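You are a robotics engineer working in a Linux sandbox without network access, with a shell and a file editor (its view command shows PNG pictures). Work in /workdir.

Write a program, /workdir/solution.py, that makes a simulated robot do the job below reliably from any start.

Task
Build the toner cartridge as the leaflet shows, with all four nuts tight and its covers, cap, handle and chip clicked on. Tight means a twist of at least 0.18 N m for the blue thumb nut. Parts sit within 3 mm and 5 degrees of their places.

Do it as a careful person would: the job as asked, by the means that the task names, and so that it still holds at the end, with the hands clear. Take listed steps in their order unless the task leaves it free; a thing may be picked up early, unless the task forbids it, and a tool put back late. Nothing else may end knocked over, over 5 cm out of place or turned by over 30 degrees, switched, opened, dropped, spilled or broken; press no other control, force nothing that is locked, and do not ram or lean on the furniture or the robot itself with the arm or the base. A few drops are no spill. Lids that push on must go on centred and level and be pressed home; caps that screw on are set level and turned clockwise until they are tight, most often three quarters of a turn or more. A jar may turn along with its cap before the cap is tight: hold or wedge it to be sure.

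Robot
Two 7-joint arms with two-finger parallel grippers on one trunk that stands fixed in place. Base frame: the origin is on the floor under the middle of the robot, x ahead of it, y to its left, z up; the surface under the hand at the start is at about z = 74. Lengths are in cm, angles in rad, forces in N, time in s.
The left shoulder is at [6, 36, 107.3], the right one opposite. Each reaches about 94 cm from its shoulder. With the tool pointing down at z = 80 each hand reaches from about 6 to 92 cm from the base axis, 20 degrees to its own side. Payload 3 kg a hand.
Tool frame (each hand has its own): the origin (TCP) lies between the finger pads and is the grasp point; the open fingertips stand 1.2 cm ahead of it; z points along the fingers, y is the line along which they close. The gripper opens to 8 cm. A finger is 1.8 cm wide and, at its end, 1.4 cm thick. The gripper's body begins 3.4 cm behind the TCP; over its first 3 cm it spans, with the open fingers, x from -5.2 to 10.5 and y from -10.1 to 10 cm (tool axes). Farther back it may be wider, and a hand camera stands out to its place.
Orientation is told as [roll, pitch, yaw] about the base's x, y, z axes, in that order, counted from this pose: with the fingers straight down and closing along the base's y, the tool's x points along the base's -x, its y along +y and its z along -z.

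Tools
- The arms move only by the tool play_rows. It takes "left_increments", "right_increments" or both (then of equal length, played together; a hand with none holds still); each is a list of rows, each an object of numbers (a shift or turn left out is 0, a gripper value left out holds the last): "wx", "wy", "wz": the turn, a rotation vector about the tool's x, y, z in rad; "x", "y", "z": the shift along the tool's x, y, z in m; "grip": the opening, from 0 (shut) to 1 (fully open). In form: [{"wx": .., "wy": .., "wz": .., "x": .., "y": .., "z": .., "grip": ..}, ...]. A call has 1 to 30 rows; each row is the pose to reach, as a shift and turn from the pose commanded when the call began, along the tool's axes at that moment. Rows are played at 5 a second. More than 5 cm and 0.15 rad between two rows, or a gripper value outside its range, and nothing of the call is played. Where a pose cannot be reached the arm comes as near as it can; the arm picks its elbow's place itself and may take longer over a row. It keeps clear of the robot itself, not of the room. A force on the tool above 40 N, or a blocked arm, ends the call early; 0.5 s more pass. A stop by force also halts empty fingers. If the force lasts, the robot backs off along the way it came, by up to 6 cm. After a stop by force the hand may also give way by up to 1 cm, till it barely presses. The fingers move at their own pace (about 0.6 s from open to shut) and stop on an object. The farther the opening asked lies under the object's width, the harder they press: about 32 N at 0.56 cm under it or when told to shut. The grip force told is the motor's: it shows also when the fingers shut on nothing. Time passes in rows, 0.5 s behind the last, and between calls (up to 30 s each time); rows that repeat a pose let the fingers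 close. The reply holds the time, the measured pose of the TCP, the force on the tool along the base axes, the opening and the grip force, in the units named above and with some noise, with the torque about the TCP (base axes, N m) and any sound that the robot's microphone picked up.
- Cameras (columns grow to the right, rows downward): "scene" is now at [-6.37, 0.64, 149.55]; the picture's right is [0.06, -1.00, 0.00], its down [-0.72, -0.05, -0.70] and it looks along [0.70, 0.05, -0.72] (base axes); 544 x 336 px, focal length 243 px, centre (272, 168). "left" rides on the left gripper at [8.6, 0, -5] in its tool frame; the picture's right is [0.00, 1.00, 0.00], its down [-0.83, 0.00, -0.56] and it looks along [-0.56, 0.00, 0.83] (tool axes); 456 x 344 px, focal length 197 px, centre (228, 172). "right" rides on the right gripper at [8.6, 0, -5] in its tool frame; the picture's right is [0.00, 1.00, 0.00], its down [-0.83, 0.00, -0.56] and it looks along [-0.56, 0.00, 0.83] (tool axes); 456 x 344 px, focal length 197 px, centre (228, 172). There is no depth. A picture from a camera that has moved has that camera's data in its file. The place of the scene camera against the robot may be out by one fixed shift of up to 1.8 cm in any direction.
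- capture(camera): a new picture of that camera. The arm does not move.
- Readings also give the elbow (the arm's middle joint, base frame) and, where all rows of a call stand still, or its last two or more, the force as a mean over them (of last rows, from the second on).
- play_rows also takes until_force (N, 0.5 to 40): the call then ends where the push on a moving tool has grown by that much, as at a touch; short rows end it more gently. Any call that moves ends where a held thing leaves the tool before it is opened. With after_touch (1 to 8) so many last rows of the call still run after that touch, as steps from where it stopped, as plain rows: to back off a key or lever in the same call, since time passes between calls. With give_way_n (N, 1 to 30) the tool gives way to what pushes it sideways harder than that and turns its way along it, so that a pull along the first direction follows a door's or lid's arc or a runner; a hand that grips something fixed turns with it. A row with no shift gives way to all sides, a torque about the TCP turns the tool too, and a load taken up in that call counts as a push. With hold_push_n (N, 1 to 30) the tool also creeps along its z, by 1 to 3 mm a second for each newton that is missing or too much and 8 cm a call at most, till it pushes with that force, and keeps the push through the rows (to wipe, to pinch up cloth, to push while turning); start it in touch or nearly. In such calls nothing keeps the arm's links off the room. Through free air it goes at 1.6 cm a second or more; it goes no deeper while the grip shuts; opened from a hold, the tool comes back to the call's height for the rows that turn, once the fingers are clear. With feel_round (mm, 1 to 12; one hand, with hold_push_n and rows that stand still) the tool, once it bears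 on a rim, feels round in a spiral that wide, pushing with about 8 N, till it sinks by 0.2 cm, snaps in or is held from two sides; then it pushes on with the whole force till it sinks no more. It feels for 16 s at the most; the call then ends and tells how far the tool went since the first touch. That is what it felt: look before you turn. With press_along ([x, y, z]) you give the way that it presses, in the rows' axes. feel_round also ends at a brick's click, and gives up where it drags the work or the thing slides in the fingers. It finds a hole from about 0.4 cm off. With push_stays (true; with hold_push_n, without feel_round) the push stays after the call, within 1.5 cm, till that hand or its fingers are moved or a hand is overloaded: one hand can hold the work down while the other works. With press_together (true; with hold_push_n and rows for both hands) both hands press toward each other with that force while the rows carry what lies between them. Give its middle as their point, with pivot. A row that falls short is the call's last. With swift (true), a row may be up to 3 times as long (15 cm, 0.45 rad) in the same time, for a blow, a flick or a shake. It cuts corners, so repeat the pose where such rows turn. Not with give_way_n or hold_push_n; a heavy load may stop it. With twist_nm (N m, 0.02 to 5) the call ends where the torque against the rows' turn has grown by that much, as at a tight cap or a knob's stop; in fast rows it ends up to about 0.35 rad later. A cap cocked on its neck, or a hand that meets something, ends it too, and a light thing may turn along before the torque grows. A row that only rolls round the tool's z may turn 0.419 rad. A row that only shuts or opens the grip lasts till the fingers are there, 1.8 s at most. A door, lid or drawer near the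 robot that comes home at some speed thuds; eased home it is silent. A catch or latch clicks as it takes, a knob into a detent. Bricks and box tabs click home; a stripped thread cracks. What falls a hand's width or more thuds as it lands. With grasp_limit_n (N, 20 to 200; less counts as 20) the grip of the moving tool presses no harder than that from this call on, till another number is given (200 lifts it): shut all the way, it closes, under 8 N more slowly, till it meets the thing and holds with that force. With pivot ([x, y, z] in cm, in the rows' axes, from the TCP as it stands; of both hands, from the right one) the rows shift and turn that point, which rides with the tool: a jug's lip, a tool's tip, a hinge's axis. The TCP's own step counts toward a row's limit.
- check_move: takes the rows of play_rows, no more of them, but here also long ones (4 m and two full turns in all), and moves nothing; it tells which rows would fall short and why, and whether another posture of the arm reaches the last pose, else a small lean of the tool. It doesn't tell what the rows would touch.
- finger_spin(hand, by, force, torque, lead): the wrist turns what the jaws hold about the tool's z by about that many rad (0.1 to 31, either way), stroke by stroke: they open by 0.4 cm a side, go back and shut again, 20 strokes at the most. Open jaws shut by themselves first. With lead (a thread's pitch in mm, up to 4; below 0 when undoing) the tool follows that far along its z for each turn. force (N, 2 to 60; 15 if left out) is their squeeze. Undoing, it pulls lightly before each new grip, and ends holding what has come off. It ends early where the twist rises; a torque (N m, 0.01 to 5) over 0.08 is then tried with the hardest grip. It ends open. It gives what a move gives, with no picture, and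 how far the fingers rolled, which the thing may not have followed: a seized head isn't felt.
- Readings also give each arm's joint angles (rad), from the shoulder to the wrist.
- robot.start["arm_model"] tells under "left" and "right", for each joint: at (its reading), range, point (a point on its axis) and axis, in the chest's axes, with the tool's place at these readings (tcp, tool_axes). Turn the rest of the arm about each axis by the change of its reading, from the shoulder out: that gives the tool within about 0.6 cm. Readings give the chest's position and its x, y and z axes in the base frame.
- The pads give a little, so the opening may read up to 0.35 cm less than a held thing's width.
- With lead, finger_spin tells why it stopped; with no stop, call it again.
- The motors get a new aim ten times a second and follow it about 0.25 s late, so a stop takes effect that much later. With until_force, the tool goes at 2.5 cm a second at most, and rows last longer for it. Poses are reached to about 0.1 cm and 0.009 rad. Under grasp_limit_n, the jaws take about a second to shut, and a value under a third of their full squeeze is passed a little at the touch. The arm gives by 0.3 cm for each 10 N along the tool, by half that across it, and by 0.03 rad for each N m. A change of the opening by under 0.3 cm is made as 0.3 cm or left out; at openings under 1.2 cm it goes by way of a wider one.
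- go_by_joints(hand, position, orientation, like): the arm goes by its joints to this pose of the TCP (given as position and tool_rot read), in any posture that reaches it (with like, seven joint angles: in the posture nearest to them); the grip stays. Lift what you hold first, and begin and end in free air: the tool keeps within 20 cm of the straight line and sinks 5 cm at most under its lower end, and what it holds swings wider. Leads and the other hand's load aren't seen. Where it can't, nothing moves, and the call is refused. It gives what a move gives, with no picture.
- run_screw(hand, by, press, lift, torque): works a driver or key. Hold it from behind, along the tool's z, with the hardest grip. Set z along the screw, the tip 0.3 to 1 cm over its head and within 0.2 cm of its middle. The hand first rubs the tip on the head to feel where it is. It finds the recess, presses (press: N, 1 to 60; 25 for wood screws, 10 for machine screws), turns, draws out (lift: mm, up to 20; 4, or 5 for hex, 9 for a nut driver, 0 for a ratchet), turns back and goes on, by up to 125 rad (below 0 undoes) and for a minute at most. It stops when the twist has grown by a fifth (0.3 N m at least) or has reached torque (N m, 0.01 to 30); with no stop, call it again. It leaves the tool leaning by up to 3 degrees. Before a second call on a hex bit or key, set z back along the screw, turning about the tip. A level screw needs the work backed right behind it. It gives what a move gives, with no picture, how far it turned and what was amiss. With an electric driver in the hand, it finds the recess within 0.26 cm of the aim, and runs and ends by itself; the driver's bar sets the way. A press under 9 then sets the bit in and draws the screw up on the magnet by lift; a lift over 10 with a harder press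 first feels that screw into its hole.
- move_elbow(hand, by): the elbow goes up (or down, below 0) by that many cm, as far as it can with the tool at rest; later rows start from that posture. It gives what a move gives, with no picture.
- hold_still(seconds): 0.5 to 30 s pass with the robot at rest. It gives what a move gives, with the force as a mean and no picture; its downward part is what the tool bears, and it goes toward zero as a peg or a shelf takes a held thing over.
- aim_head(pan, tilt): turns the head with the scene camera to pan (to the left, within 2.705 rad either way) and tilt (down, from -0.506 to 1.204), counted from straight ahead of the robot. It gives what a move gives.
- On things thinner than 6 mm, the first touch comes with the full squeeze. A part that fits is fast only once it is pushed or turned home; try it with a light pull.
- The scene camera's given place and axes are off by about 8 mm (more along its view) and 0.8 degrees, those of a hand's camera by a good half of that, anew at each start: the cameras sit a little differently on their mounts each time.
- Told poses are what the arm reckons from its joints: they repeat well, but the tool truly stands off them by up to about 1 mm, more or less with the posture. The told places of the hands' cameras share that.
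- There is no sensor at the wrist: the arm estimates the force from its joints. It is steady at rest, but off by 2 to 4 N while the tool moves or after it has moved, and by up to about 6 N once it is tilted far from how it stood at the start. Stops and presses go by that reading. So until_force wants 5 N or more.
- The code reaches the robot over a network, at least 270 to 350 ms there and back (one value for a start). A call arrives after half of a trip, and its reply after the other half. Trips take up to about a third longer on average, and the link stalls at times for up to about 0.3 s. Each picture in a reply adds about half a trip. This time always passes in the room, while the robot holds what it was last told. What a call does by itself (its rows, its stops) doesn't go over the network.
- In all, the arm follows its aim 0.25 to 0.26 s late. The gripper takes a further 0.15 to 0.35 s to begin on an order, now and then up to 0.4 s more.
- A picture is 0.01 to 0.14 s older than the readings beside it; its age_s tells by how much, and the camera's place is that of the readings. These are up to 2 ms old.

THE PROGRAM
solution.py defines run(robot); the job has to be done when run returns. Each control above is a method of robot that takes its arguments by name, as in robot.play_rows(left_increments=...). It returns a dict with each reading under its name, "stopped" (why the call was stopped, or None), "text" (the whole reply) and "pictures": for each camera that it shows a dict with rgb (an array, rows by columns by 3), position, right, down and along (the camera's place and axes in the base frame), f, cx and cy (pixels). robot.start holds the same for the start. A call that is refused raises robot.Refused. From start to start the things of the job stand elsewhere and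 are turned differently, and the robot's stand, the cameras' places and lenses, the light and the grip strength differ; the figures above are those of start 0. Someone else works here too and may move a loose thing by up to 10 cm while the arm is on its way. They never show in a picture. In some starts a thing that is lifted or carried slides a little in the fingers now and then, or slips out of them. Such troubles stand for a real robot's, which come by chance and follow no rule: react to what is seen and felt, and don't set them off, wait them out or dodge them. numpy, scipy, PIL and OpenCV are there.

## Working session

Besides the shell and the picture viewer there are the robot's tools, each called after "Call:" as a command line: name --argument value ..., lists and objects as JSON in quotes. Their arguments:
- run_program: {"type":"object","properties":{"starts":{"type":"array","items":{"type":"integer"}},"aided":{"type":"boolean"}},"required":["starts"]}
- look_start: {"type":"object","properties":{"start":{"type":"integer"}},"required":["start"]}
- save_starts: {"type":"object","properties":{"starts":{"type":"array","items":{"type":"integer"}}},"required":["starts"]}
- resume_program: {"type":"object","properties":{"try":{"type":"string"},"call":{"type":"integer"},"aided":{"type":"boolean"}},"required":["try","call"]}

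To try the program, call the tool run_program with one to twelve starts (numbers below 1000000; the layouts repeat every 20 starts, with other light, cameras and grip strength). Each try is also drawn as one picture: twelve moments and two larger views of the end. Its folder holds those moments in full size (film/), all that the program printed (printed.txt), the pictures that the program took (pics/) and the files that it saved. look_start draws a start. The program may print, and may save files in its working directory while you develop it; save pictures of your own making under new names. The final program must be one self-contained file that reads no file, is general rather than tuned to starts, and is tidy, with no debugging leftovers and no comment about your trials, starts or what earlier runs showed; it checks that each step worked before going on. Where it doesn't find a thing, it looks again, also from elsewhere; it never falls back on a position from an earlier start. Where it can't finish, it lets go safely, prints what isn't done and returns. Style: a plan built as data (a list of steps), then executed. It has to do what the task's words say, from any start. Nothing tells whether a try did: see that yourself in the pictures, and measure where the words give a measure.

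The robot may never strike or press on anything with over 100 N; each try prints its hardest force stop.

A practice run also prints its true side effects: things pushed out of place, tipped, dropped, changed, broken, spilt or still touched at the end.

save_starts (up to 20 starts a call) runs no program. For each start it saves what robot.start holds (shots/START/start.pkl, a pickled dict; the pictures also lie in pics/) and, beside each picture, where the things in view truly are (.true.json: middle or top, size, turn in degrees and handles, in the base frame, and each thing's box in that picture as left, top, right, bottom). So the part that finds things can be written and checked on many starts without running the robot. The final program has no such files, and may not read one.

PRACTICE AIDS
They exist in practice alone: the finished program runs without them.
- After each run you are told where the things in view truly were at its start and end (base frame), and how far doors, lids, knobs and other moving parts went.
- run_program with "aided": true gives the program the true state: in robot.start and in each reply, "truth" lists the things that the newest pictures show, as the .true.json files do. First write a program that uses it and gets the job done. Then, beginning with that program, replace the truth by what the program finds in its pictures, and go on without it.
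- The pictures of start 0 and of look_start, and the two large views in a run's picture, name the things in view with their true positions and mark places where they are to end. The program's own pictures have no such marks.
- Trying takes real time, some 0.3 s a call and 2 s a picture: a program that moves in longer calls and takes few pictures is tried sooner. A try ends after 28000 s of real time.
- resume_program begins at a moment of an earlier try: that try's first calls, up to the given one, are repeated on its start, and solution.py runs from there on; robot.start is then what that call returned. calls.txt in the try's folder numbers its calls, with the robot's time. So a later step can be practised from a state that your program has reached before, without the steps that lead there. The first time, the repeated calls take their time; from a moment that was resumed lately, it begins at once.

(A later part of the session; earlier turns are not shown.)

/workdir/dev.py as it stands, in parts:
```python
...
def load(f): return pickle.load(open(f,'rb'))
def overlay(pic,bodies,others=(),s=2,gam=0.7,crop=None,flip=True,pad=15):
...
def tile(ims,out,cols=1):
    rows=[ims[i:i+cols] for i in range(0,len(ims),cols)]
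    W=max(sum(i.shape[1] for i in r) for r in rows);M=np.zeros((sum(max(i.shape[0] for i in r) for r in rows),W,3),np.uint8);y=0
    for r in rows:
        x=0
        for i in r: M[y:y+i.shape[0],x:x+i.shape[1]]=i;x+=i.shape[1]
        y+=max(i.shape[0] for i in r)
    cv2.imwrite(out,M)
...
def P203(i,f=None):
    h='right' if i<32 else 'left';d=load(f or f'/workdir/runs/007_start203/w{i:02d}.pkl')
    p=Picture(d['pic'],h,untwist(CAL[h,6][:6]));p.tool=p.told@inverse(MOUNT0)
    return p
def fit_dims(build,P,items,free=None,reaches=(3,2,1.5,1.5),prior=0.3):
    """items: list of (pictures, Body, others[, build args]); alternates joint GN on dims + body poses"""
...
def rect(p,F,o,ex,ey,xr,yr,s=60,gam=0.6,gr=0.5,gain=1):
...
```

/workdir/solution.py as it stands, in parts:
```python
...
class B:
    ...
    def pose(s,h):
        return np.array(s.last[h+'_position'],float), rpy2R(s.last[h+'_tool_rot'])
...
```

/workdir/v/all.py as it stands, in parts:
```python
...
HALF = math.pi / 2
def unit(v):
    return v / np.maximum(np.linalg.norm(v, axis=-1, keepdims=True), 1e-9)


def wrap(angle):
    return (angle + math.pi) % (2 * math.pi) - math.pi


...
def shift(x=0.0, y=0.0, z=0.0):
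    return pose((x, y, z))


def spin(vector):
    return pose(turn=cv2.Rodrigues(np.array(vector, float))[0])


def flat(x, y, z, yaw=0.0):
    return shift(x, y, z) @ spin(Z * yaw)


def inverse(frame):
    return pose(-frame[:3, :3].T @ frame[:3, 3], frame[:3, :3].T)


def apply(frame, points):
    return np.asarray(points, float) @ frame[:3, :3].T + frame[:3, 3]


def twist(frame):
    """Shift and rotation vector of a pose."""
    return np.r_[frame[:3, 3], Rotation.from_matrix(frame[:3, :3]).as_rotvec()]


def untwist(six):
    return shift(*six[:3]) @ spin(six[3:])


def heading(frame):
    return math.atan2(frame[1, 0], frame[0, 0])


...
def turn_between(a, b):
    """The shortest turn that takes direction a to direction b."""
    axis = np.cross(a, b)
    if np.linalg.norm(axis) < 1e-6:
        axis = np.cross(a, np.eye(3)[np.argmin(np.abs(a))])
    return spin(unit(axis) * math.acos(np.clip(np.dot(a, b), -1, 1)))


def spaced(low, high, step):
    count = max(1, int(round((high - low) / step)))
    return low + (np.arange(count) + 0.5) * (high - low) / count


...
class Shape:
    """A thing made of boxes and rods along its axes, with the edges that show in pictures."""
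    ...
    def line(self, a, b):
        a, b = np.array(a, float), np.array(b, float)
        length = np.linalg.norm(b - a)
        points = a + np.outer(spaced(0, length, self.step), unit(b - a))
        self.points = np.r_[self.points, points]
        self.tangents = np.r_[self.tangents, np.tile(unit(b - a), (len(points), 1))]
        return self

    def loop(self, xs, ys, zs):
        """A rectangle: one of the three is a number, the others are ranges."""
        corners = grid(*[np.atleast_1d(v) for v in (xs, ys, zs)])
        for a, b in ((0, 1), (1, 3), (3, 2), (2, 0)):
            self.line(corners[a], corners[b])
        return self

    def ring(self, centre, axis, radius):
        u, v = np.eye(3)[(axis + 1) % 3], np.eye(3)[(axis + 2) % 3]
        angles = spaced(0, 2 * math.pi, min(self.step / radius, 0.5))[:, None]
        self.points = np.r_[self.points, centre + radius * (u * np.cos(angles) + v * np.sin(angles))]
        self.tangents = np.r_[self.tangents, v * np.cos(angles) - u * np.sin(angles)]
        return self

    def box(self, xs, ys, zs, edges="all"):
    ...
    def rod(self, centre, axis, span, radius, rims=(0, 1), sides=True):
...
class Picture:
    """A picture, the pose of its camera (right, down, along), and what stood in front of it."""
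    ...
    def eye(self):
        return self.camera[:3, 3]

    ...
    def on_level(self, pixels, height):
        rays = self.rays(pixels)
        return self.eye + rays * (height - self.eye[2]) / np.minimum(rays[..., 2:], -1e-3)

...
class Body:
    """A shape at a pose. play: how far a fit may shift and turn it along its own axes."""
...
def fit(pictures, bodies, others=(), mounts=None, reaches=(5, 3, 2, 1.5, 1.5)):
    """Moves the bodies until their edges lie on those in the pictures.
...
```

View /workdir/v/a.png

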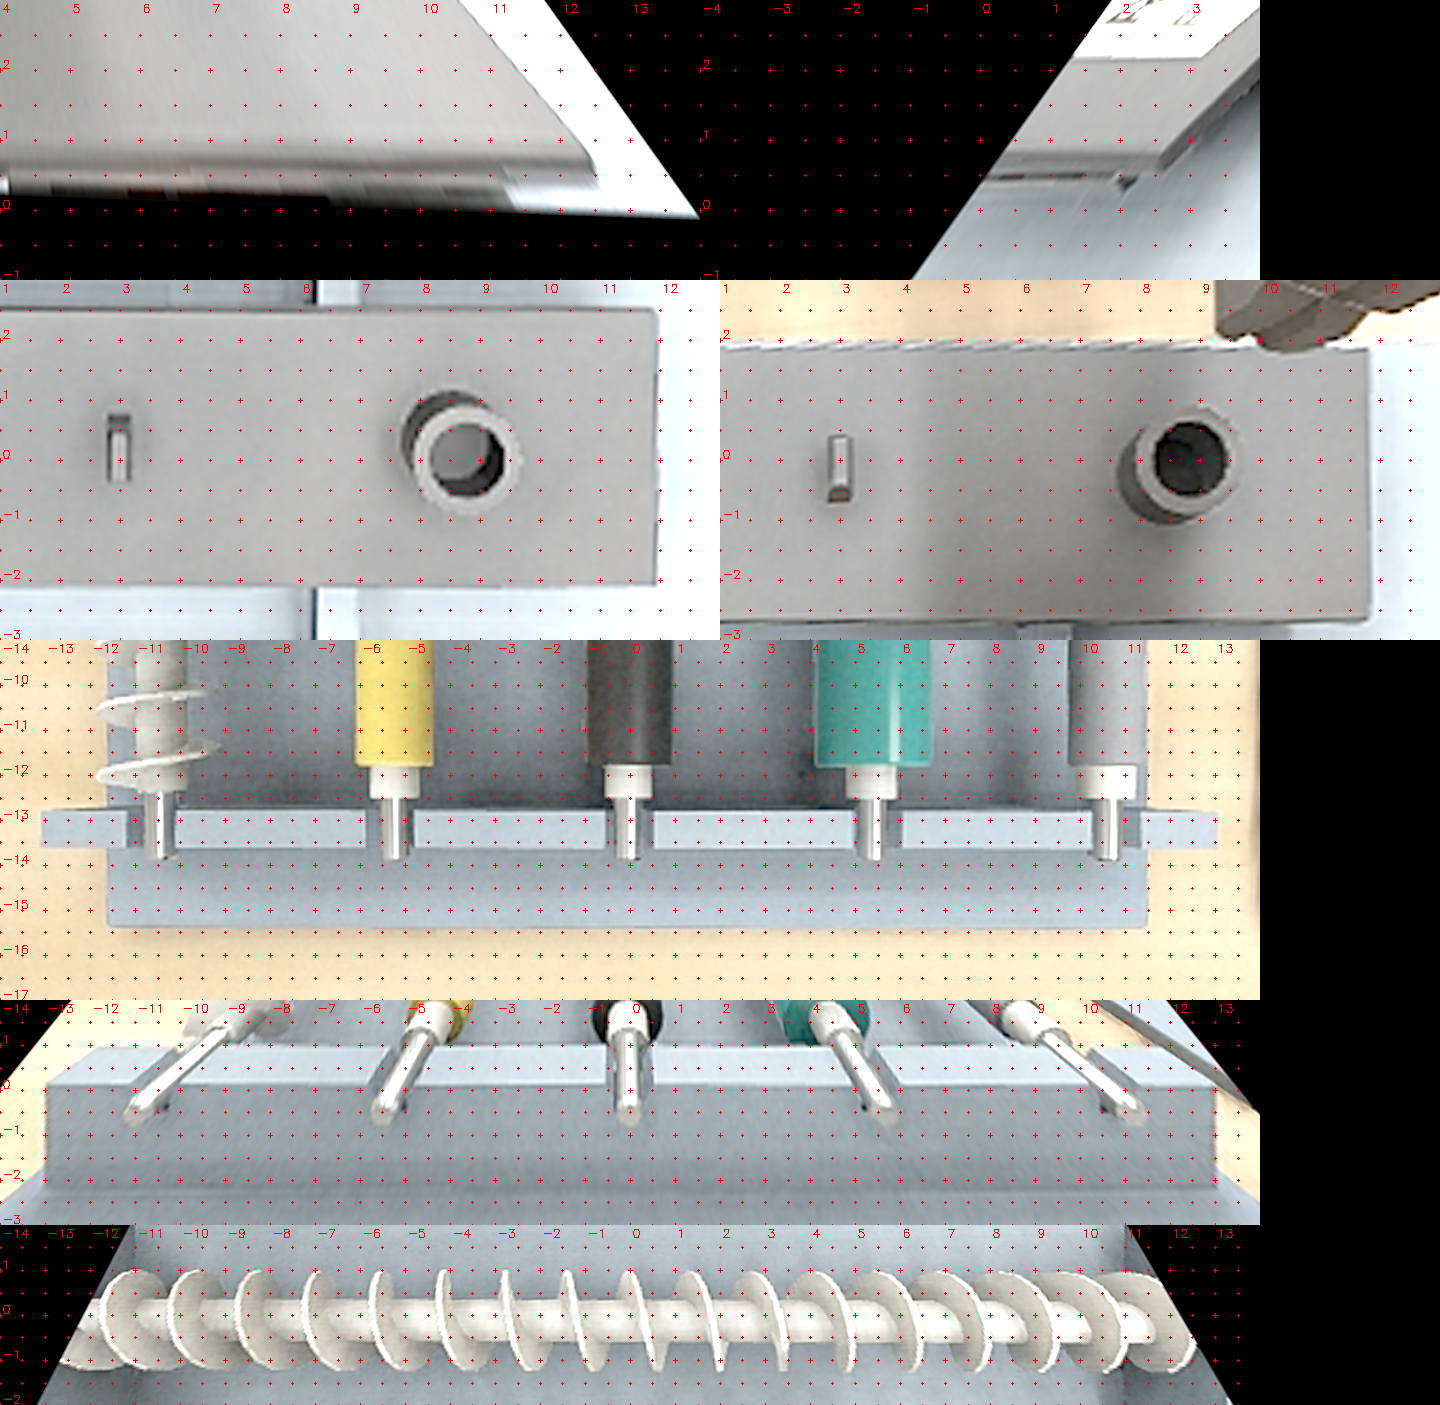

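```bash
cd /workdir; cat >> dev.py <<'E'
def aim(p,c,half=2,s=340,gam=.7):
    """virtual camera looking at c"""
    c=np.array(c,float);z=unit(c-p.eye);x=unit(np.cross(z,Z)) if abs(z[2])<.98 else -p.camera[:3,0];x=unit(x-z*(x@z));y=np.cross(x,z)
    return rect(p,np.eye(4),c,x,y,(-half,half),(-half,half),s/2/half,gam,0)
E
python3 - <<'E'
from dev import *
p=P203(49)
# pixel picks (upright image) -> raw
for n,(u,v),z in (('chip',(1503-1368,591-344),75.3),('handle',(1675-1368,550-344),75.6)):
    print(n,p.on_level(np.array([456-u,344-v]),z))
ims=[]
c1=p.on_level(np.array([456-135,344-247]),75.3);c2=p.on_level(np.array([456-297,344-215]),75.6)
for c,r in ((c1,1.9),(c2,4.6),((53,12.2,75.3),2),((52.6,-3.8,75.3),2)):
    for i in (49,50,51,52,2): ims.append(aim(P203(i),c,r))
tile(ims,'v/a.png',5)
E
```

```text
chip [48.952 13.516 75.3  ]
handle [51.538  3.172 75.6  ]
```

View /workdir/v/a.png

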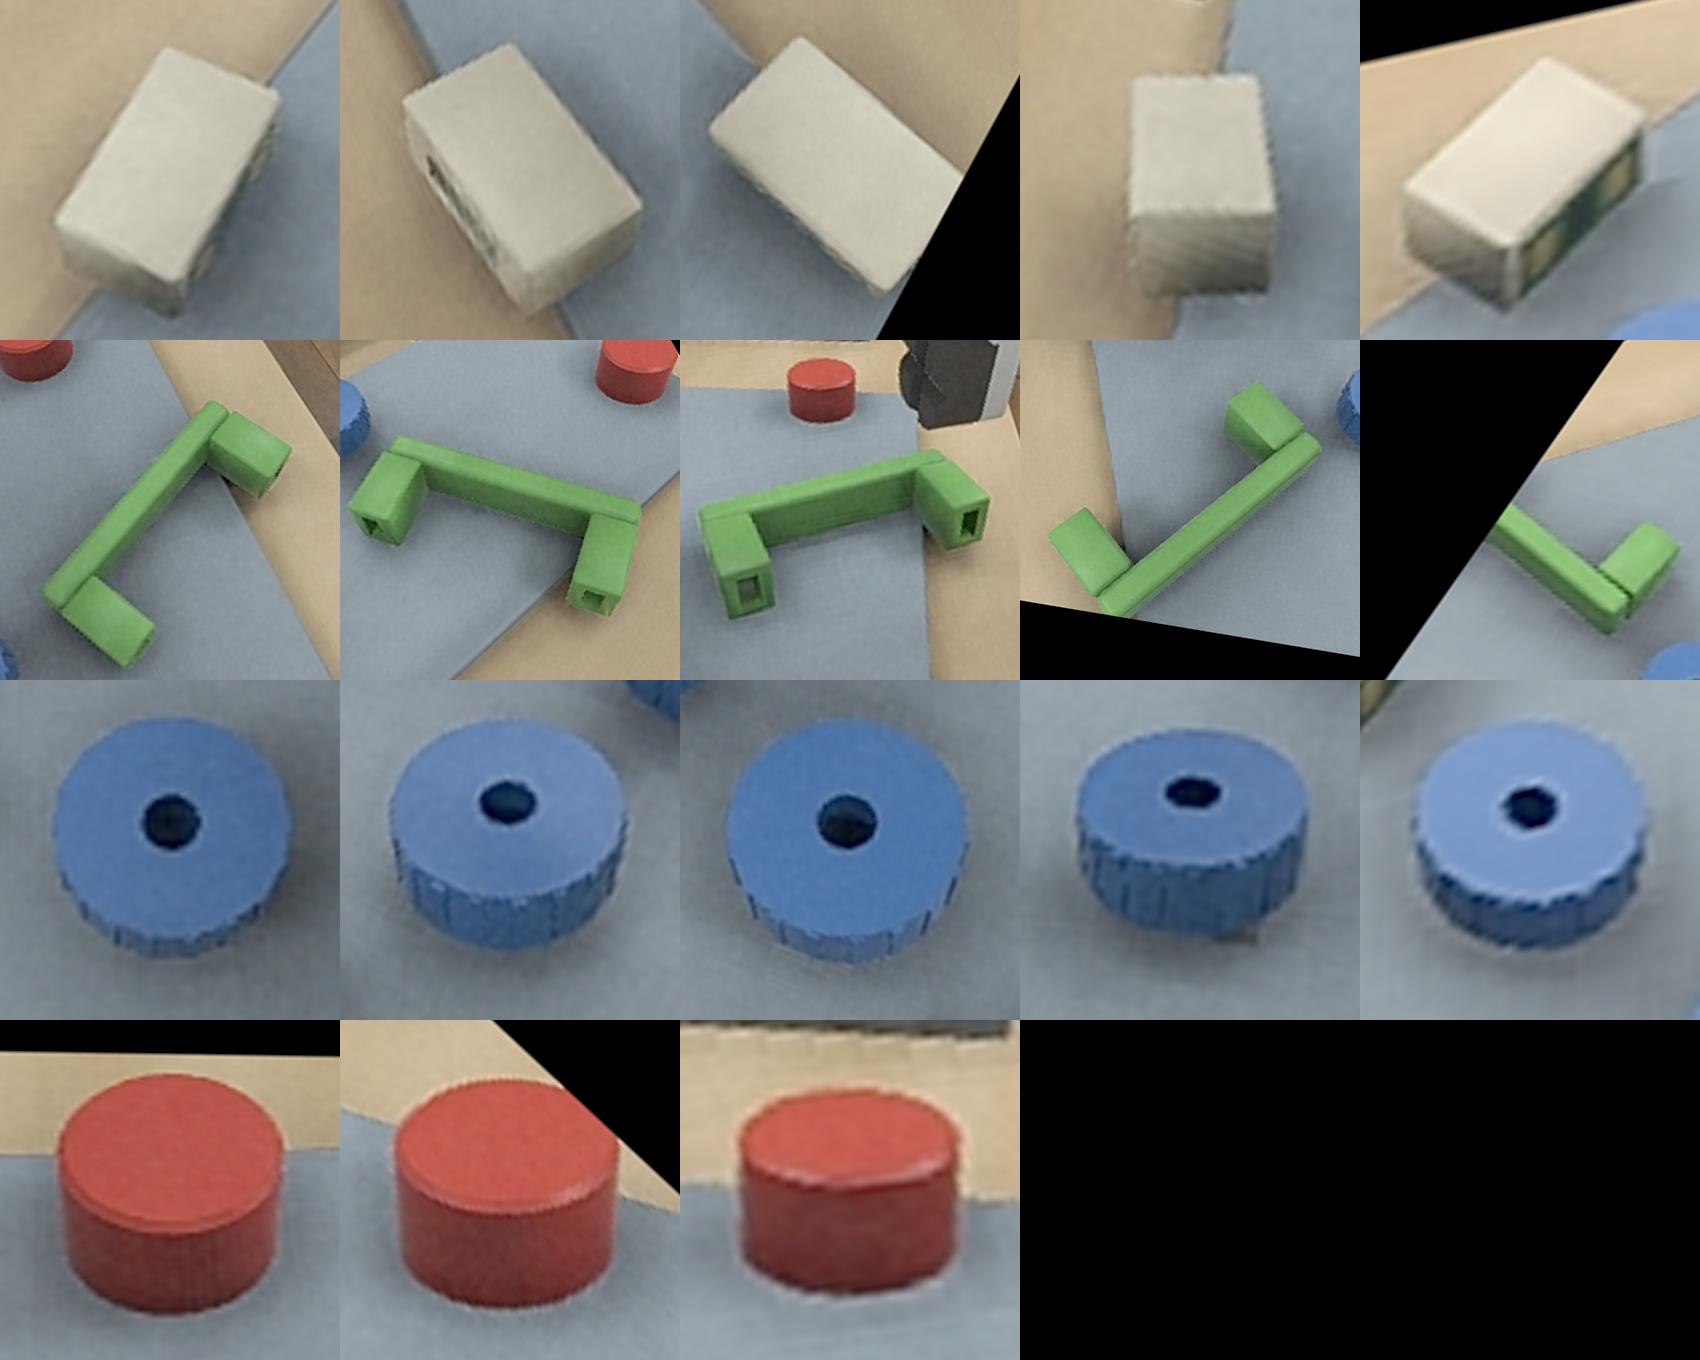

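```bash
cd /workdir; cat > dims5.py <<'E'
from dev import *
def chip(P): return Shape(.15).box((-P['a'],P['a']),(-P['b'],P['b']),(-P['c'],P['c']))
def handle(P):
    s=Shape(.2).box((-P['L'],P['L']),(-P['W'],P['W']),(P['z0'],P['z1']))
    for k in(-1,1):
        s.box((k*P['l0'],k*P['l1']),(-P['w'],P['w']),(0,P['z0']))
        s.loop((k*P['x']-P['hx'],k*P['x']+P['hx']),(-P['hy'],P['hy']),0)
    return s
def nut(P): return Shape(.15).rod((0,0,0),2,(P['z0'],P['z1']),P['r']).ring(np.array((0,0,P['z1'])),2,P['h']).rod((0,0,0),2,(0,P['z0']),P['b'],rims=(0,))
def cap(P): return Shape(.15).rod((0,0,0),2,(0,P['z1']),P['r'])
pics=[P203(i) for i in (49,50,51,52,2,3,10,35,36,37,38,33)]
SIDE=(.5,.5,.5,.1,.1,.1)
def best(shape,frames,play):
    out=[]
    for F in frames:
        b=Body(shape,F,play);fit(pics[:5],[b],reaches=(8,5,3,2,1.5));out.append(b)
    b=max(out,key=lambda b:b.match);print(round(b.match,2),twist(b.frame));return b
Pc=dict(a=1.2,b=.65,c=.72)
c=best(chip(Pc),[flat(48.95,13.5,75.25,y)@spin(X*HALF) for y in np.arange(0,3.14,.3)],SIDE)
fit_dims(chip,Pc,[(pics,c,[])],reaches=(3,2,1.5,1.5));print(c.frame)
Ph=dict(L=3.6,W=.8,z0=2,z1=2.8,l0=2.4,l1=3.6,w=.8,x=3,hx=.25,hy=.53)
h=best(handle(Ph),[flat(51.3,3.4,75.4,y)@spin(X*HALF)@shift(0,0,-1.9) for y in np.arange(0,6.28,.2)],SIDE)
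fit_dims(handle,Ph,[(pics,h,[])],reaches=(3,2,1.5,1.5));print(h.frame)
Pn=dict(z0=.5,z1=1.5,r=1.3,h=.32,b=.6);FL=(1,1,1e-4,1e-4,1e-4,1e-4)
N=[Body(nut(Pn),flat(x,y,74.6),FL) for x,y in((57.4,17.7),(57.4,5.7),(57.4,11.7),(53,12.2))];fit(pics,N)
fit_dims(nut,Pn,[(pics,n,[]) for n in N],reaches=(3,2,1.5,1.5))
Pk=dict(z1=1.5,r=1.3);k=Body(cap(Pk),flat(52.6,-3.8,74.6),FL);fit(pics,[k]);fit_dims(cap,Pk,[(pics,k,[])])
tile([overlay(p,[c,h,k]+N,s=2,crop='auto') for p in pics[:4]],'v/a.png',2)
# mat
def mat(P): return Shape(.5).box((P['x0'],P['x1']),(P['y0'],P['y1']),(0,P['z']),edges='top')
p=P203(49);print([p.on_level(np.array([456-(u-1368),344-(v-344)]),74.6) for u,v in((1377,420),(1795,427),(1797,588))])
pickle.dump([b.frame for b in [c,h,k]+N],open('v/small.pkl','wb'))
E
python3 dims5.py
```

```text
0.69 [49.023 13.387 75.192  1.227  1.323  1.32 ]
a=1.284 b=0.548 c=0.736 | med 0.286
[[-0.146  0.022  0.989 49.022]
 [ 0.989 -0.001  0.146 13.441]
 [ 0.004  1.    -0.022 75.202]
 [ 0.     0.     0.     1.   ]]
0.59 [50.493  5.373 75.353  1.543  0.365  0.375]
L=3.512 W=0.710 z0=2.052 z1=2.730 l0=2.400 l1=3.572 w=0.775 x=3.005 hx=0.250(±0.30) hy=0.525(±0.04) | med 0.318
[[ 0.888  0.001  0.461 50.487]
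 [ 0.461  0.002 -0.888  5.374]
 [-0.002  1.     0.002 75.387]
 [ 0.     0.     0.     1.   ]]
z0=0.512 z1=1.496 r=1.304 h=0.310 b=0.700 | med 0.208
z1=1.397 r=1.287 | med 0.172
[array([59.846, 22.573, 74.6  ]), array([59.741, -5.463, 74.6  ]), array([49.047, -5.132, 74.6  ])]
```

```bash
cd /workdir
python3 - <<'E'
from dev import *
import json
def reach(sh,tcp,z):
    F=tcp-20.7*z-sh;da=F@z;dp=np.linalg.norm(F-da*z);return 71.9-math.hypot(da,dp-8.8)
def need(sh,tcp):
    d=unit((tcp-sh)*[1,1,0])
    for a in range(0,40):
        if reach(sh,tcp,d*math.sin(math.radians(a))-Z*math.cos(math.radians(a)))>1.0: return a
    return 99
L=np.array([6,36,107.3]);R=L*[1,-1,1]
for s in range(20):
    T={}
    for f in glob.glob(f'shots/{s}/pics/*.true.json'):
        j=json.load(open(f));j=j if isinstance(j,list) else j.get('things',j)
        for t in j: T.setdefault(t['name'],t)
    h=T['cartridge housing'];H=flat(*h['centre'][:2],74,math.radians(h['yaw']+90))@shift(.8)
    nx=sorted(t['centre'][0] for t in j if 'nut' in t['name'])
    H2=shift(-4)@H
    o=[need(L,apply(H2,(5.8,5.3,5))),need(R,apply(H2,(5.2,-2,5.5))),need(L,apply(H2,(5.2,2,5.5))),need(R,apply(H2,(0,13.3,5))),need(L,apply(H2,(0,13.3,5))),need(R,apply(H2,(-2.3,-3,5))),need(R,apply(H2,(-2.3,-6.2,6))),need(L,apply(H2,(-2.3,6.2,6))),need(R,apply(H2,(-5.2,0,6))),need(L,apply(H2,(-5.2,0,6)))]
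    print(s,h['centre'][:2],h['yaw']+90,'rackR',T['charge roller']['centre'][:2],'lid',T['hopper lid']['centre'][:2],'| chargeL,guardR,guardL,barLeftR,barLeftL,meterR,nutR,nutL,handleR,handleL',o)
E
```

```text
0 [71.4, 7.8] 3.0 rackR [65.4, 30.3] lid [62.9, -14.7] | chargeL,guardR,guardL,barLeftR,barLeftL,meterR,nutR,nutL,handleR,handleL [0, 1, 0, 15, 0, 0, 0, 0, 0, 0]
1 [75.8, -8.6] -3.0 rackR [70.9, 14.6] lid [67.8, -29.9] | chargeL,guardR,guardL,barLeftR,barLeftL,meterR,nutR,nutL,handleR,handleL [11, 0, 14, 0, 0, 0, 0, 0, 0, 0]
2 [72.4, 12.3] -9.0 rackR [63.9, 35.2] lid [65.8, -10.1] | chargeL,guardR,guardL,barLeftR,barLeftL,meterR,nutR,nutL,handleR,handleL [0, 8, 0, 99, 0, 0, 0, 0, 0, 0]
3 [70.2, 4.8] 0.0 rackR [64.9, 29.1] lid [67.0, -15.3] | chargeL,guardR,guardL,barLeftR,barLeftL,meterR,nutR,nutL,handleR,handleL [0, 0, 0, 7, 0, 0, 0, 0, 0, 0]
4 [71.0, 5.9] -3.0 rackR [67.0, 25.4] lid [65.0, -19.8] | chargeL,guardR,guardL,barLeftR,barLeftL,meterR,nutR,nutL,handleR,handleL [0, 0, 0, 13, 0, 0, 0, 0, 0, 0]
5 [72.1, 6.4] -7.0 rackR [64.3, 30.3] lid [67.4, -15.3] | chargeL,guardR,guardL,barLeftR,barLeftL,meterR,nutR,nutL,handleR,handleL [0, 0, 0, 20, 0, 0, 0, 0, 0, 0]
6 [73.6, 3.8] 5.0 rackR [64.9, 24.1] lid [64.9, -17.2] | chargeL,guardR,guardL,barLeftR,barLeftL,meterR,nutR,nutL,handleR,handleL [0, 1, 0, 11, 0, 0, 0, 0, 0, 0]
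7 [73.4, 2.0] 2.0 rackR [64.6, 24.8] lid [65.3, -18.1] | chargeL,guardR,guardL,barLeftR,barLeftL,meterR,nutR,nutL,handleR,handleL [0, 0, 0, 8, 0, 0, 0, 0, 0, 0]
8 [78.3, 10.0] 1.0 rackR [69.9, 29.1] lid [69.2, -14.9] | chargeL,guardR,guardL,barLeftR,barLeftL,meterR,nutR,nutL,handleR,handleL [0, 25, 0, 99, 0, 1, 0, 0, 0, 0]
9 [75.8, 3.7] 1.0 rackR [68.9, 25.5] lid [71.6, -19.4] | chargeL,guardR,guardL,barLeftR,barLeftL,meterR,nutR,nutL,handleR,handleL [0, 6, 0, 19, 0, 0, 0, 0, 0, 0]
10 [72.0, 2.9] 3.0 rackR [64.3, 25.0] lid [66.2, -19.2] | chargeL,guardR,guardL,barLeftR,barLeftL,meterR,nutR,nutL,handleR,handleL [0, 0, 0, 6, 0, 0, 0, 0, 0, 0]
11 [74.7, 13.6] 2.0 rackR [64.3, 34.7] lid [64.9, -7.3] | chargeL,guardR,guardL,barLeftR,barLeftL,meterR,nutR,nutL,handleR,handleL [0, 21, 0, 99, 0, 0, 0, 0, 0, 0]
12 [74.7, 6.0] -1.0 rackR [63.3, 25.2] lid [63.6, -19.9] | chargeL,guardR,guardL,barLeftR,barLeftL,meterR,nutR,nutL,handleR,handleL [0, 6, 0, 23, 0, 0, 0, 0, 0, 0]
13 [73.2, 4.3] -7.0 rackR [65.8, 25.4] lid [64.9, -17.2] | chargeL,guardR,guardL,barLeftR,barLeftL,meterR,nutR,nutL,handleR,handleL [0, 0, 0, 18, 0, 0, 0, 0, 0, 0]
14 [77.3, -1.7] -1.0 rackR [70.3, 20.0] lid [70.0, -23.4] | chargeL,guardR,guardL,barLeftR,barLeftL,meterR,nutR,nutL,handleR,handleL [5, 2, 7, 13, 0, 0, 0, 0, 0, 0]
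15 [71.9, 5.5] 2.0 rackR [66.2, 24.8] lid [63.5, -20.2] | chargeL,guardR,guardL,barLeftR,barLeftL,meterR,nutR,nutL,handleR,handleL [0, 0, 0, 12, 0, 0, 0, 0, 0, 0]
16 [74.5, -1.5] 2.0 rackR [64.4, 20.0] lid [63.3, -23.3] | chargeL,guardR,guardL,barLeftR,barLeftL,meterR,nutR,nutL,handleR,handleL [0, 0, 0, 4, 0, 0, 0, 0, 0, 0]
17 [71.7, 1.8] 1.0 rackR [64.0, 24.8] lid [64.7, -19.0] | chargeL,guardR,guardL,barLeftR,barLeftL,meterR,nutR,nutL,handleR,handleL [0, 0, 0, 4, 0, 0, 0, 0, 0, 0]
18 [74.8, 9.5] -1.0 rackR [64.9, 29.1] lid [63.9, -14.8] | chargeL,guardR,guardL,barLeftR,barLeftL,meterR,nutR,nutL,handleR,handleL [0, 12, 0, 37, 0, 0, 0, 0, 0, 0]
19 [71.8, 0.6] -2.0 rackR [66.3, 25.4] lid [66.8, -19.6] | chargeL,guardR,guardL,barLeftR,barLeftL,meterR,nutR,nutL,handleR,handleL [0, 0, 0, 4, 0, 0, 0, 0, 0, 0]
```

```bash
cd /workdir; cat > src/20_shapes.py <<'E'


# ---------------------------------------------------------------- the things

TABLE, MAT_TOP = 74.0, 74.6
WALL, END_WALL = 3.55, 3.79
STUD_X, PIN_X, HOPPER_X = -2.34, 7.05, -5.27
SLOTS = {"auger": (-5.245, 1.6), "supply": (-0.437, 1.67), "developer": (1.463, 2.06),
         "drum": (3.815, 1.9), "charge": (5.765, 2.46)}


def housing_shape():
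    """x points to the rear, y to the left; the origin is under the middle of the box."""
    shape = Shape().box((-7.84, 7.84), (-14, 14), (0.06, 0.3), edges=None).loop((-7.84, 7.84), (-14, 14), 0.06)
    for xs in ((-7.84, -7.27), (-3.23, -1.49), (6.88, 7.84)):
        shape.box(xs, (-12.6, 12.6), (0, WALL), edges="top")
    cuts = [-7.84] + [x + side for x, _ in SLOTS.values() for side in (-0.345, 0.345)] + [7.84]
    for side in (-1, 1):
        ys = (side * 12.6, side * 14)
        for front, rear in zip(cuts[::2], cuts[1::2]):
            shape.box((front, rear), ys, (0, END_WALL - 0.2), edges=None)
            shape.box((front + 0.185 * (front > -7), rear - 0.185 * (rear < 7)), ys, (0, END_WALL), edges="top")
        for x in cuts:
            shape.line((x, ys[1], 0 if abs(x) > 7 else 2.4), (x, ys[1], END_WALL - 0.2))
        for x, bottom in SLOTS.values():
            shape.box((x - 0.345, x + 0.345), ys, (0, bottom), edges=None)
        shape.box((2.3, 2.9), (side * 12.15, side * 12.6), (0, WALL), edges=None)
        for x, y, top, radius in ((STUD_X, 6.2, 5.45, 0.3), (STUD_X, 13.3, 5.9, 0.3),
                                  (PIN_X, 13.3, 4.65, 0.25), (7.3, 9, 4.0, 0.25)):
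            shape.rod((x, side * y, 0), 2, (WALL, top), radius, rims=(), sides=False)
    shape.box((-9.43, -7.84), (7.85, 11.2), (0.06, 1.53))
    return shape.box((-8.9, -8.56), (8.84, 10.22), (1.53, 2.3), edges=None)


def roller_shape(radius, flighted=False):
    shape = Shape().rod((0, 0, 0), 0, (-11.78, 11.78), radius, () if flighted else (0, 1), not flighted)
    if flighted:
        for x in spaced(-11.2, 11.2, 0.7):
            shape.line((x - 0.1, 0, 0), (x + 0.1, 0, 0))
    for side in (-1, 1):
        shape.rod((0, 0, 0), 0, (side * 11.78, side * 12.5), 0.5, rims=(1,))
        shape.rod((0, 0, 0), 0, (side * 12.5, side * 13.88), 0.3, rims=(1,))
    return shape


def bar_shape():
    shape = Shape(0.3).box((-7.55, 7.55), (-0.7, 0.7), (0, 0.79))
    return shape.ring((-2.65, 0, 0.79), 2, 0.335).ring((6.74, 0, 0.79), 2, 0.29)


def lid_shape():
    shape = Shape(0.4).box((-12.42, 12.42), (-2.57, 2.27), (0.57, 0.82), edges="top")
    shape.box((-12, 12), (-1.9, 1.9), (0, 0.57), edges=None).loop((-11.42, -5.4), (-1.6, 1.43), 0.82)
    for side in (-1, 1):
        shape.box((side * 2.8, side * 3.2), (-0.5, 0.5), (0.82, 1.6))
    return shape.rod((8.8, 0, 0), 2, (0.82, 1.63), 0.9, rims=(1,)).ring((8.8, 0, 1.63), 2, 0.63)


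def metering_shape():
    shape = Shape(0.4).box((-12.28, 12.28), (-0.7, 0.7), (0, 0.58))
    shape.box((-11.8, 11.8), (0.7, 2.71), (0, 0.16), edges="top")
    return shape.ring((-6.2, 0, 0.58), 2, 0.335).ring((6.2, 0, 0.58), 2, 0.335)


def guard_shape():
    shape = Shape(0.4).box((-12.2, 12.2), (-2.64, 2.64), (0, 0.26), edges="top")
    shape.box((-2.97, 2.97), (-0.3, 0.2), (0.26, 1.95))
    return shape.ring((-9, 2.09, 0.26), 2, 0.29).ring((9, 2.09, 0.26), 2, 0.29)


def nut_shape():
    shape = Shape(0.2).rod((0, 0, 0), 2, (0.5, 1.5), 1.3).rod((0, 0, 0), 2, (0, 0.5), 0.7, rims=(0,))
    return shape.ring((0, 0, 1.5), 2, 0.31).ring((0, 0, 0), 2, 0.31)


def cap_shape():
    return Shape(0.2).rod((0, 0, 0), 2, (0, 1.42), 1.29)


def chip_shape():
    return Shape(0.2).box((-1.29, 1.29), (-0.56, 0.56), (0, 1.48))


def handle_shape():
    shape = Shape(0.3).box((-3.55, 3.55), (-0.74, 0.74), (2.05, 2.75))
    for side in (-1, 1):
        shape.box((side * 2.4, side * 3.58), (-0.78, 0.78), (0, 2.05))
    return shape


def hand_shape(opening):
    """The fingers and the body of a hand, in its tool frame."""
    shape = Shape(0.2)
    for side in (-1, 1):
        inner = side * opening / 2
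        shape.box((-0.9, 0.9), (inner, inner + side * 1.4), (-0.6, 1.22), edges=None)
        shape.box((-1.0, 1.0), (inner + side * 0.8, inner + side * 2.0), (-1.4, -0.6), edges=None)
        shape.box((-1.1, 1.1), (inner + side * 0.8, inner + side * 2.6), (-3.6, -1.4), edges=None)
    return shape
E
cat > src/50_arms.py <<'E'


# ---------------------------------------------------------------- arms

DOWNWARD = pose(turn=np.diag([-1.0, 1.0, -1.0]))
CAMERA = pose((8.6, 0, -5), Rotation.from_matrix([[0, -0.8269, -0.5624], [1, 0, 0], [0, -0.5624, 0.8269]]).as_matrix())


def tool_at(at, yaw=0.0, pitch=0.0, roll=0.0):
    """A tool that points down. Pitch lifts its camera; roll turns it about its own x."""
    return flat(*at, yaw) @ spin(Y * pitch) @ spin(X * roll) @ DOWNWARD


class Arm:
    """One arm: where it is, where it was told to be, and its moves."""

    def __init__(self, robot, name, news):
        self.robot, self.name, self.news = robot, name, news
        self.side = 1 if name == "left" else -1
        model = robot.start["arm_model"][name]
        self.shoulder = np.add(robot.start["chest position"], model["point"][0])
        self.aim = self.tool
        self.mount = np.eye(4)

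    def reading(self, what):
        return self.news[f"{self.name}_{what}"]

    @property
    def tool(self):
        turn = Rotation.from_euler("xyz", self.reading("tool_rot")).as_matrix()
        return pose(self.reading("position"), turn) @ DOWNWARD

    @property
    def opening(self):
        return self.reading("opening")

    def coordinates(self, frame):
        """Position, yaw within the wrist's range, and lean of a tool pose."""
        lean = turn_between(-Z, frame[:3, 2])
        yaw = heading(inverse(lean) @ frame @ DOWNWARD)
        offset = frame[:3, 3] - self.shoulder
        middle = math.atan2(offset[1], offset[0]) - 0.785 * self.side
        return np.r_[frame[:3, 3], middle + wrap(yaw - middle), twist(lean)[3:]]

    def spare(self, frame):
        """By how many cm the pose lies within the arm's reach."""
        wrist = frame[:3, 3] - 20.7 * frame[:3, 2] - self.shoulder
        along = wrist @ frame[:3, 2]
        stretch = math.hypot(along, np.linalg.norm(wrist - along * frame[:3, 2]) - 8.8)
        offset = frame[:3, 3] - self.shoulder
        turned = self.coordinates(frame)[3] - math.atan2(offset[1], offset[0]) + 0.785 * self.side
        return min(71.9 - stretch, 20 * (2.6 - abs(turned)))

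    def path(self, start, goal, step=4.5):
        """Tool poses, a row apart, from one pose to another."""
        a, b = self.coordinates(start), self.coordinates(goal)
        turn = abs(b[3] - a[3]) + np.linalg.norm(b[4:] - a[4:])
        count = max(1, math.ceil(max(np.linalg.norm(b[:3] - a[:3]) / step, turn / min(0.14, step / 12))))
        between = (a + (b - a) * (i + 1) / count for i in range(count))
        return [shift(*c[:3]) @ spin(c[4:]) @ spin(Z * c[3]) @ DOWNWARD for c in between]

    def call(self, control, **arguments):
        reply = getattr(self.robot, control)(**arguments)
        self.news.update(reply)
        return reply

    def play(self, frames, opening=None, **options):
        """Plays the poses as rows; returns why they were stopped, or None."""
        while frames:
            steps = [twist(inverse(self.aim) @ frame) / [100, 100, 100, 1, 1, 1] for frame in frames[:30]]
            steps = [step for step in itertools.takewhile(lambda s: np.linalg.norm(s[3:]) < 2.8, steps)]
            rows = [dict(zip(("x", "y", "z", "wx", "wy", "wz"), map(float, step))) for step in steps]
            if opening is not None:
                rows[0]["grip"] = float(np.clip(opening / 8, 0, 1))
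            stopped = self.call("play_rows", **{f"{self.name}_increments": rows}, **options)["stopped"]
            if stopped or "hold_push_n" in options or "give_way_n" in options:
                self.aim = self.tool
                return stopped
            self.aim, frames = frames[len(rows) - 1], frames[len(rows):]
        return None

    def move(self, *goals, step=4.5, opening=None, **options):
        frames = []
        for goal in goals:
            frames += self.path(frames[-1] if frames else self.aim, goal, step)
        return self.play(frames, opening, **options)

    def grip(self, opening, **options):
        self.play([self.aim], opening, **options)

    def settle(self, goal):
        """Moves to the goal, and takes out what the tool is found to stand off it."""
        self.move(goal, goal, step=1.5)
        error = twist(inverse(goal) @ self.tool)
        if np.linalg.norm(error[:3]) > 0.06 or np.linalg.norm(error[3:]) > 0.005:
            self.aim = self.aim @ untwist(0.6 * error)
            self.play([goal, goal])
E
cat > build.py <<'E'
import sys,glob,os
src=''.join(open(f).read() for f in sorted(glob.glob('/workdir/src/[0-9]*.py')))
for t in sys.argv[1:]: src+='\n\n'+open(t).read()
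open('/workdir/solution.py','w').write(src);compile(src,'solution.py','exec');print(len(src.splitlines()),'lines')
E
cat > xlib.py <<'E'
import pickle
np.set_printoptions(precision=3,suppress=True,linewidth=170)
class Xp:
    def __init__(s,robot):
        s.robot=robot;s.news=dict(robot.start);s.L=Arm(robot,'left',s.news);s.R=Arm(robot,'right',s.news)
        s.L.mount=untwist(np.array([-0.0693,0.4072,0.7253,-0.0025,-0.0009,-0.0083]));s.R.mount=untwist(np.array([-0.4307,0.1891,0.1243,0.0023,-0.0021,-0.0096]))
        s.H=Body(housing_shape(),flat(71.027,4.808,74,-0.008),(1,1,1e-4,1e-4,1e-4,.1));s.n=0
    def snap(s,a,name):
        d=s.robot.capture(camera=a.name)['pictures'][a.name]
        p=Picture(d,a.name,a.mount);p.tool=p.told@inverse(CAMERA);p.hands=[(hand_shape(a.opening),p.tool)]
        pickle.dump({'pic':d,'news':{k:v for k,v in s.news.items() if k not in('pictures','truth','arm_model')}},open(name+'.pkl','wb'))
        cv2.imwrite(name+'.png',d['rgb'][::-1,::-1,::-1]);return p
    def say(s,a,tag):
        t=s.news['text'];i=t.find('sound')
        print(tag,f"t={s.news['clock']}",a.tool[:3,3],'err',twist(inverse(a.aim)@a.tool),'F',a.reading('ft_force'),'M',a.reading('moment'),'op',a.opening,a.reading('finger_force'),(s.news['stopped'] or '')[:70],t[i:i+100].split('\n')[0] if i>=0 else '')
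def view(target,dist,yaw,pitch,roll=0):
    T=tool_at((0,0,0),yaw,pitch,roll);C=T@CAMERA
    return shift(*(np.array(target,float)-C[:3,2]*dist-C[:3,3]))@T
E
cat > x1.py <<'E'
def run(robot):
    x=Xp(robot);L,R=x.L,x.R
    R.move(tool_at((52,-12,96),0));L.move(view((52,-12,100),26,-1.57,-0.75));x.snap(L,'h0')
    R.move(tool_at((52,-12,96),1.57));x.snap(L,'h1')
    R.move(tool_at((52,-12,96),-1.57));x.snap(L,'h2')
    R.move(tool_at((52,-12,96),-1.57),opening=2);L.move(view((52,-12,96),17,-1.57,-0.9));x.say(L,'l');x.snap(L,'h3')
    R.move(tool_at((52,-12,96),0));x.snap(L,'h4')
    L.move(tool_at((55,40,95),0));R.move(tool_at((42,-45,100),0),opening=8)
    rad=dict(auger=1.05,supply=.8,developer=1,drum=1.2,charge=.65);ys=dict(auger=50.15,supply=44.94,developer=39.74,drum=34.38,charge=29.15)
    for k in('auger','supply','developer','charge','drum'):
        r=rad[k];F=flat(64.9,ys[k],76.6)
        G=tool_at((-5.3,0,0.75),0)
        L.move(shift(z=7)@F@G,opening=2*r+2.5);L.settle(shift(z=3)@F@G);x.snap(L,k+'0')
        L.move(F@G,F@G,step=1.5);x.say(L,k+' down');L.grip(0);x.say(L,'grip');held=inverse(L.tool)@F
        L.move(shift(z=2)@L.aim,step=1);L.move(shift(z=8)@L.aim);x.say(L,'up')
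        S=x.H.frame@flat(SLOTS[k][0],0,4.5,-HALF)
        L.move(shift(z=6)@S@inverse(held));L.settle(shift(z=1)@S@inverse(held));x.say(L,'hover')
        p=x.snap(L,k+'1');b=Body(roller_shape(r,k=='auger'),p.tool@held,(.3,.1,.1,1e-4,.03,.02));h0=x.H.frame
        fit([p],[b,x.H]);print('slip',twist(inverse(p.tool@held)@b.frame),b.match,b.doubt,'H',twist(inverse(h0)@x.H.frame),x.H.match)
        if k!='auger': held=inverse(p.tool)@b.frame
        S=x.H.frame@flat(SLOTS[k][0],0,4.5,-HALF)
        L.settle(S@inverse(held));x.say(L,'hover2')
        z={'auger':3.5,'supply':3.6}.get(k,3.95)
        L.move(shift(z=z-4.5)@S@inverse(held),step=.2,until_force=6);x.say(L,'lower');x.snap(L,k+'2')
        L.grip(2*r+.6);x.say(L,'open');L.move(shift(z=3)@L.aim,step=1.5);x.snap(L,k+'3');L.move(shift(z=5)@L.aim)
    L.move(view((71,5,77),22,0,.45),opening=8);x.snap(L,'end')
E
python3 build.py xlib.py x1.py
```

```text
595 lines
```

Call:
run_program --starts '[203]' --aided true

```text
start 203: the program ran to its end; ended at 166 s after 114 calls; force stops 3, the hardest at 49 N; side effects: none; picture: runs/009_start203/film.png
truly, at the start (base frame, cm): cartridge housing middle [70.2, 4.8, 76.9], turned -90.0 degrees; toner auger middle [64.9, 50.1, 76.6], turned 0.0 degrees; supply roller middle [64.9, 44.9, 76.6], turned 0.0 degrees; developer roller middle [64.9, 39.7, 76.6], turned 0.0 degrees; imaging drum middle [64.9, 34.3, 76.6], turned 0.0 degrees; charge roller middle [64.9, 29.1, 76.6], turned 0.0 degrees; metering bar middle [67.0, -30.6, 75.8], turned 0.0 degrees; bearing bar middle [59.0, -36.2, 75.9], turned -90.0 degrees; bearing bar middle [75.0, -36.2, 75.9], turned -90.0 degrees; hopper lid middle [67.0, -15.3, 76.3], turned 0.0 degrees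; drum guard middle [67.0, -23.2, 76.5], turned 0.0 degrees; blue thumb nut middle [57.4, 17.7, 75.3], turned -90.0 degrees; blue thumb nut middle [57.4, 5.7, 75.3], turned -90.0 degrees; blue thumb nut middle [57.4, 11.7, 75.3], turned -90.0 degrees; blue thumb nut middle [53.0, 12.2, 75.3], turned 139.0 degrees; filler cap middle [52.6, -3.8, 75.3], turned -146.0 degrees
truly, at the end (base frame, cm): cartridge housing middle [70.5, 4.8, 76.9], turned -91.0 degrees; toner auger middle [66.0, 4.9, 75.9], turned -91.0 degrees; supply roller middle [70.8, 4.9, 76.0], turned -91.0 degrees; developer roller middle [72.7, 4.9, 76.4], turned -91.0 degrees; imaging drum middle [75.1, 4.8, 76.2], turned -91.0 degrees; charge roller middle [77.0, 4.8, 76.8], turned -91.0 degrees; metering bar middle [67.0, -30.6, 75.8], turned 0.0 degrees; bearing bar middle [59.0, -36.2, 75.9], turned -90.0 degrees; bearing bar middle [75.0, -36.2, 75.9], turned -90.0 degrees; hopper lid middle [67.0, -15.3, 76.3], turned 0.0 degrees; drum guard middle [67.0, -23.2, 76.5], turned 0.0 degrees; blue thumb nut middle [57.4, 17.7, 75.3], turned -90.0 degrees; blue thumb nut middle [57.4, 5.7, 75.3], turned -90.0 degrees; blue thumb nut middle [57.4, 11.7, 75.3], turned -90.0 degrees; blue thumb nut middle [53.0, 12.2, 75.3], turned 139.0 degrees; filler cap middle [52.6, -3.8, 75.3], turned -146.0 degrees
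  0.003] F [0.9, 0.0, 0.9] M [0.07, 0.12, 0.08] op 1.92 43.9  
open t=108.5 [72.57 10.12 78.74] err [ 0.025  0.045 -0.026  0.005  0.006  0.003] F [0.8, 0.1, 1.5] M [0.01, 0.13, 0.05] op 2.62 0.1  
charge down t=119.4 [59.57 29.15 77.42] err [ 0.03   0.    -0.07  -0.004  0.    -0.004] F [1.2, -1.6, 0.2] M [0.23, 0.13, 0.05] op 3.82 0.0  
grip t=121.0 [59.57 29.14 77.42] err [ 0.03  -0.01  -0.07  -0.004  0.    -0.002] F [1.6, -2.2, 0.1] M [0.25, 0.14, 0.05] op 1.18 43.8  
up t=123.4 [59.6  29.16 87.3 ] err [ 0.     0.01   0.05  -0.004  0.004 -0.002] F [0.7, -0.2, -1.0] M [0.09, 0.06, -0.16] op 1.18 44.4  
hover t=129.6 [76.88 10.09 80.3 ] err [ 0.037  0.049  0.02   0.004  0.002 -0.005] F [0.6, 0.1, -1.3] M [0.09, 0.02, -0.11] op 1.18 44.0  
slip [ 0.012 -0.007 -0.008 -0.    -0.001 -0.   ] 0.8990645878765147 [0.012 0.01  0.062 0.    0.007 0.001] H [ 0.004  0.007  0.     0.     0.    -0.001] 0.873651180078808
hover2 t=131.2 [76.89 10.09 79.32] err [ 0.027  0.044  0.015 -0.001  0.002 -0.001] F [0.1, 0.2, -0.7] M [0.1, -0.06, -0.02] op 1.18 44.2  
lower t=132.7 [76.87 10.12 78.81] err [ 0.057  0.024 -0.025 -0.001  0.002 -0.001] F [0.2, 0.1, 0.7] M [0.08, 0.02, 0.04] op 1.18 43.8  
open t=134.6 [76.89 10.1  78.81] err [ 0.037  0.044 -0.025 -0.003  0.001 -0.001] F [0.5, -0.3, 3.2] M [0.03, -0.02, 0.02] op 1.87 0.0  
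drum down t=144.2 [59.62 34.39 77.36] err [-0.02   0.01  -0.01   0.    -0.002  0.   ] F [0.1, 0.0, 0.6] M [-0.01, -0.02, 0.05] op 4.87 0.0  
grip t=145.7 [59.62 34.37 77.35] err [-0.02  -0.01   0.     0.    -0.002  0.   ] F [-0.5, -0.5, 0.6] M [0.02, -0.04, 0.06] op 2.3 43.7  
up t=148.1 [59.59 34.43 87.26] err [ 0.01   0.05   0.09  -0.002  0.001  0.   ] F [0.5, -0.1, -1.8] M [0.1, 0.1, -0.01] op 2.3 43.8  
hover t=154.4 [74.94 10.07 80.23] err [ 0.052  0.048  0.02  -0.     0.    -0.001] F [1.3, 0.2, 0.0] M [0.05, 0.01, 0.1] op 2.3 43.9  
slip [ 0.019 -0.013 -0.03   0.    -0.002 -0.002] 0.8616496106186667 [0.009 0.01  0.039 0.    0.005 0.001] H [ 0.218  0.041 -0.    -0.    -0.    -0.006] 0.8951934487411485
hover2 t=156.1 [75.16 10.03 79.31] err [-0.021  0.012 -0.022 -0.     0.001  0.003] F [1.3, 0.7, -0.8] M [-0.02, 0.04, 0.14] op 2.3 43.3  
lower t=157.5 [75.19 10.09 78.76] err [ 0.039  0.041 -0.022 -0.     0.001  0.003] F [1.6, 1.0, -1.1] M [-0.02, 0.15, 0.08] op 2.3 43.7  
open t=159.2 [75.2  10.1  78.77] err [0. 0. 0. 0. 0. 0.] F [1.5, 0.7, -0.2] M [0.02, 0.1, 0.05] op 3.0 0.1 stopped in row 1 (left hand): the force on the tool passed its limit a
```

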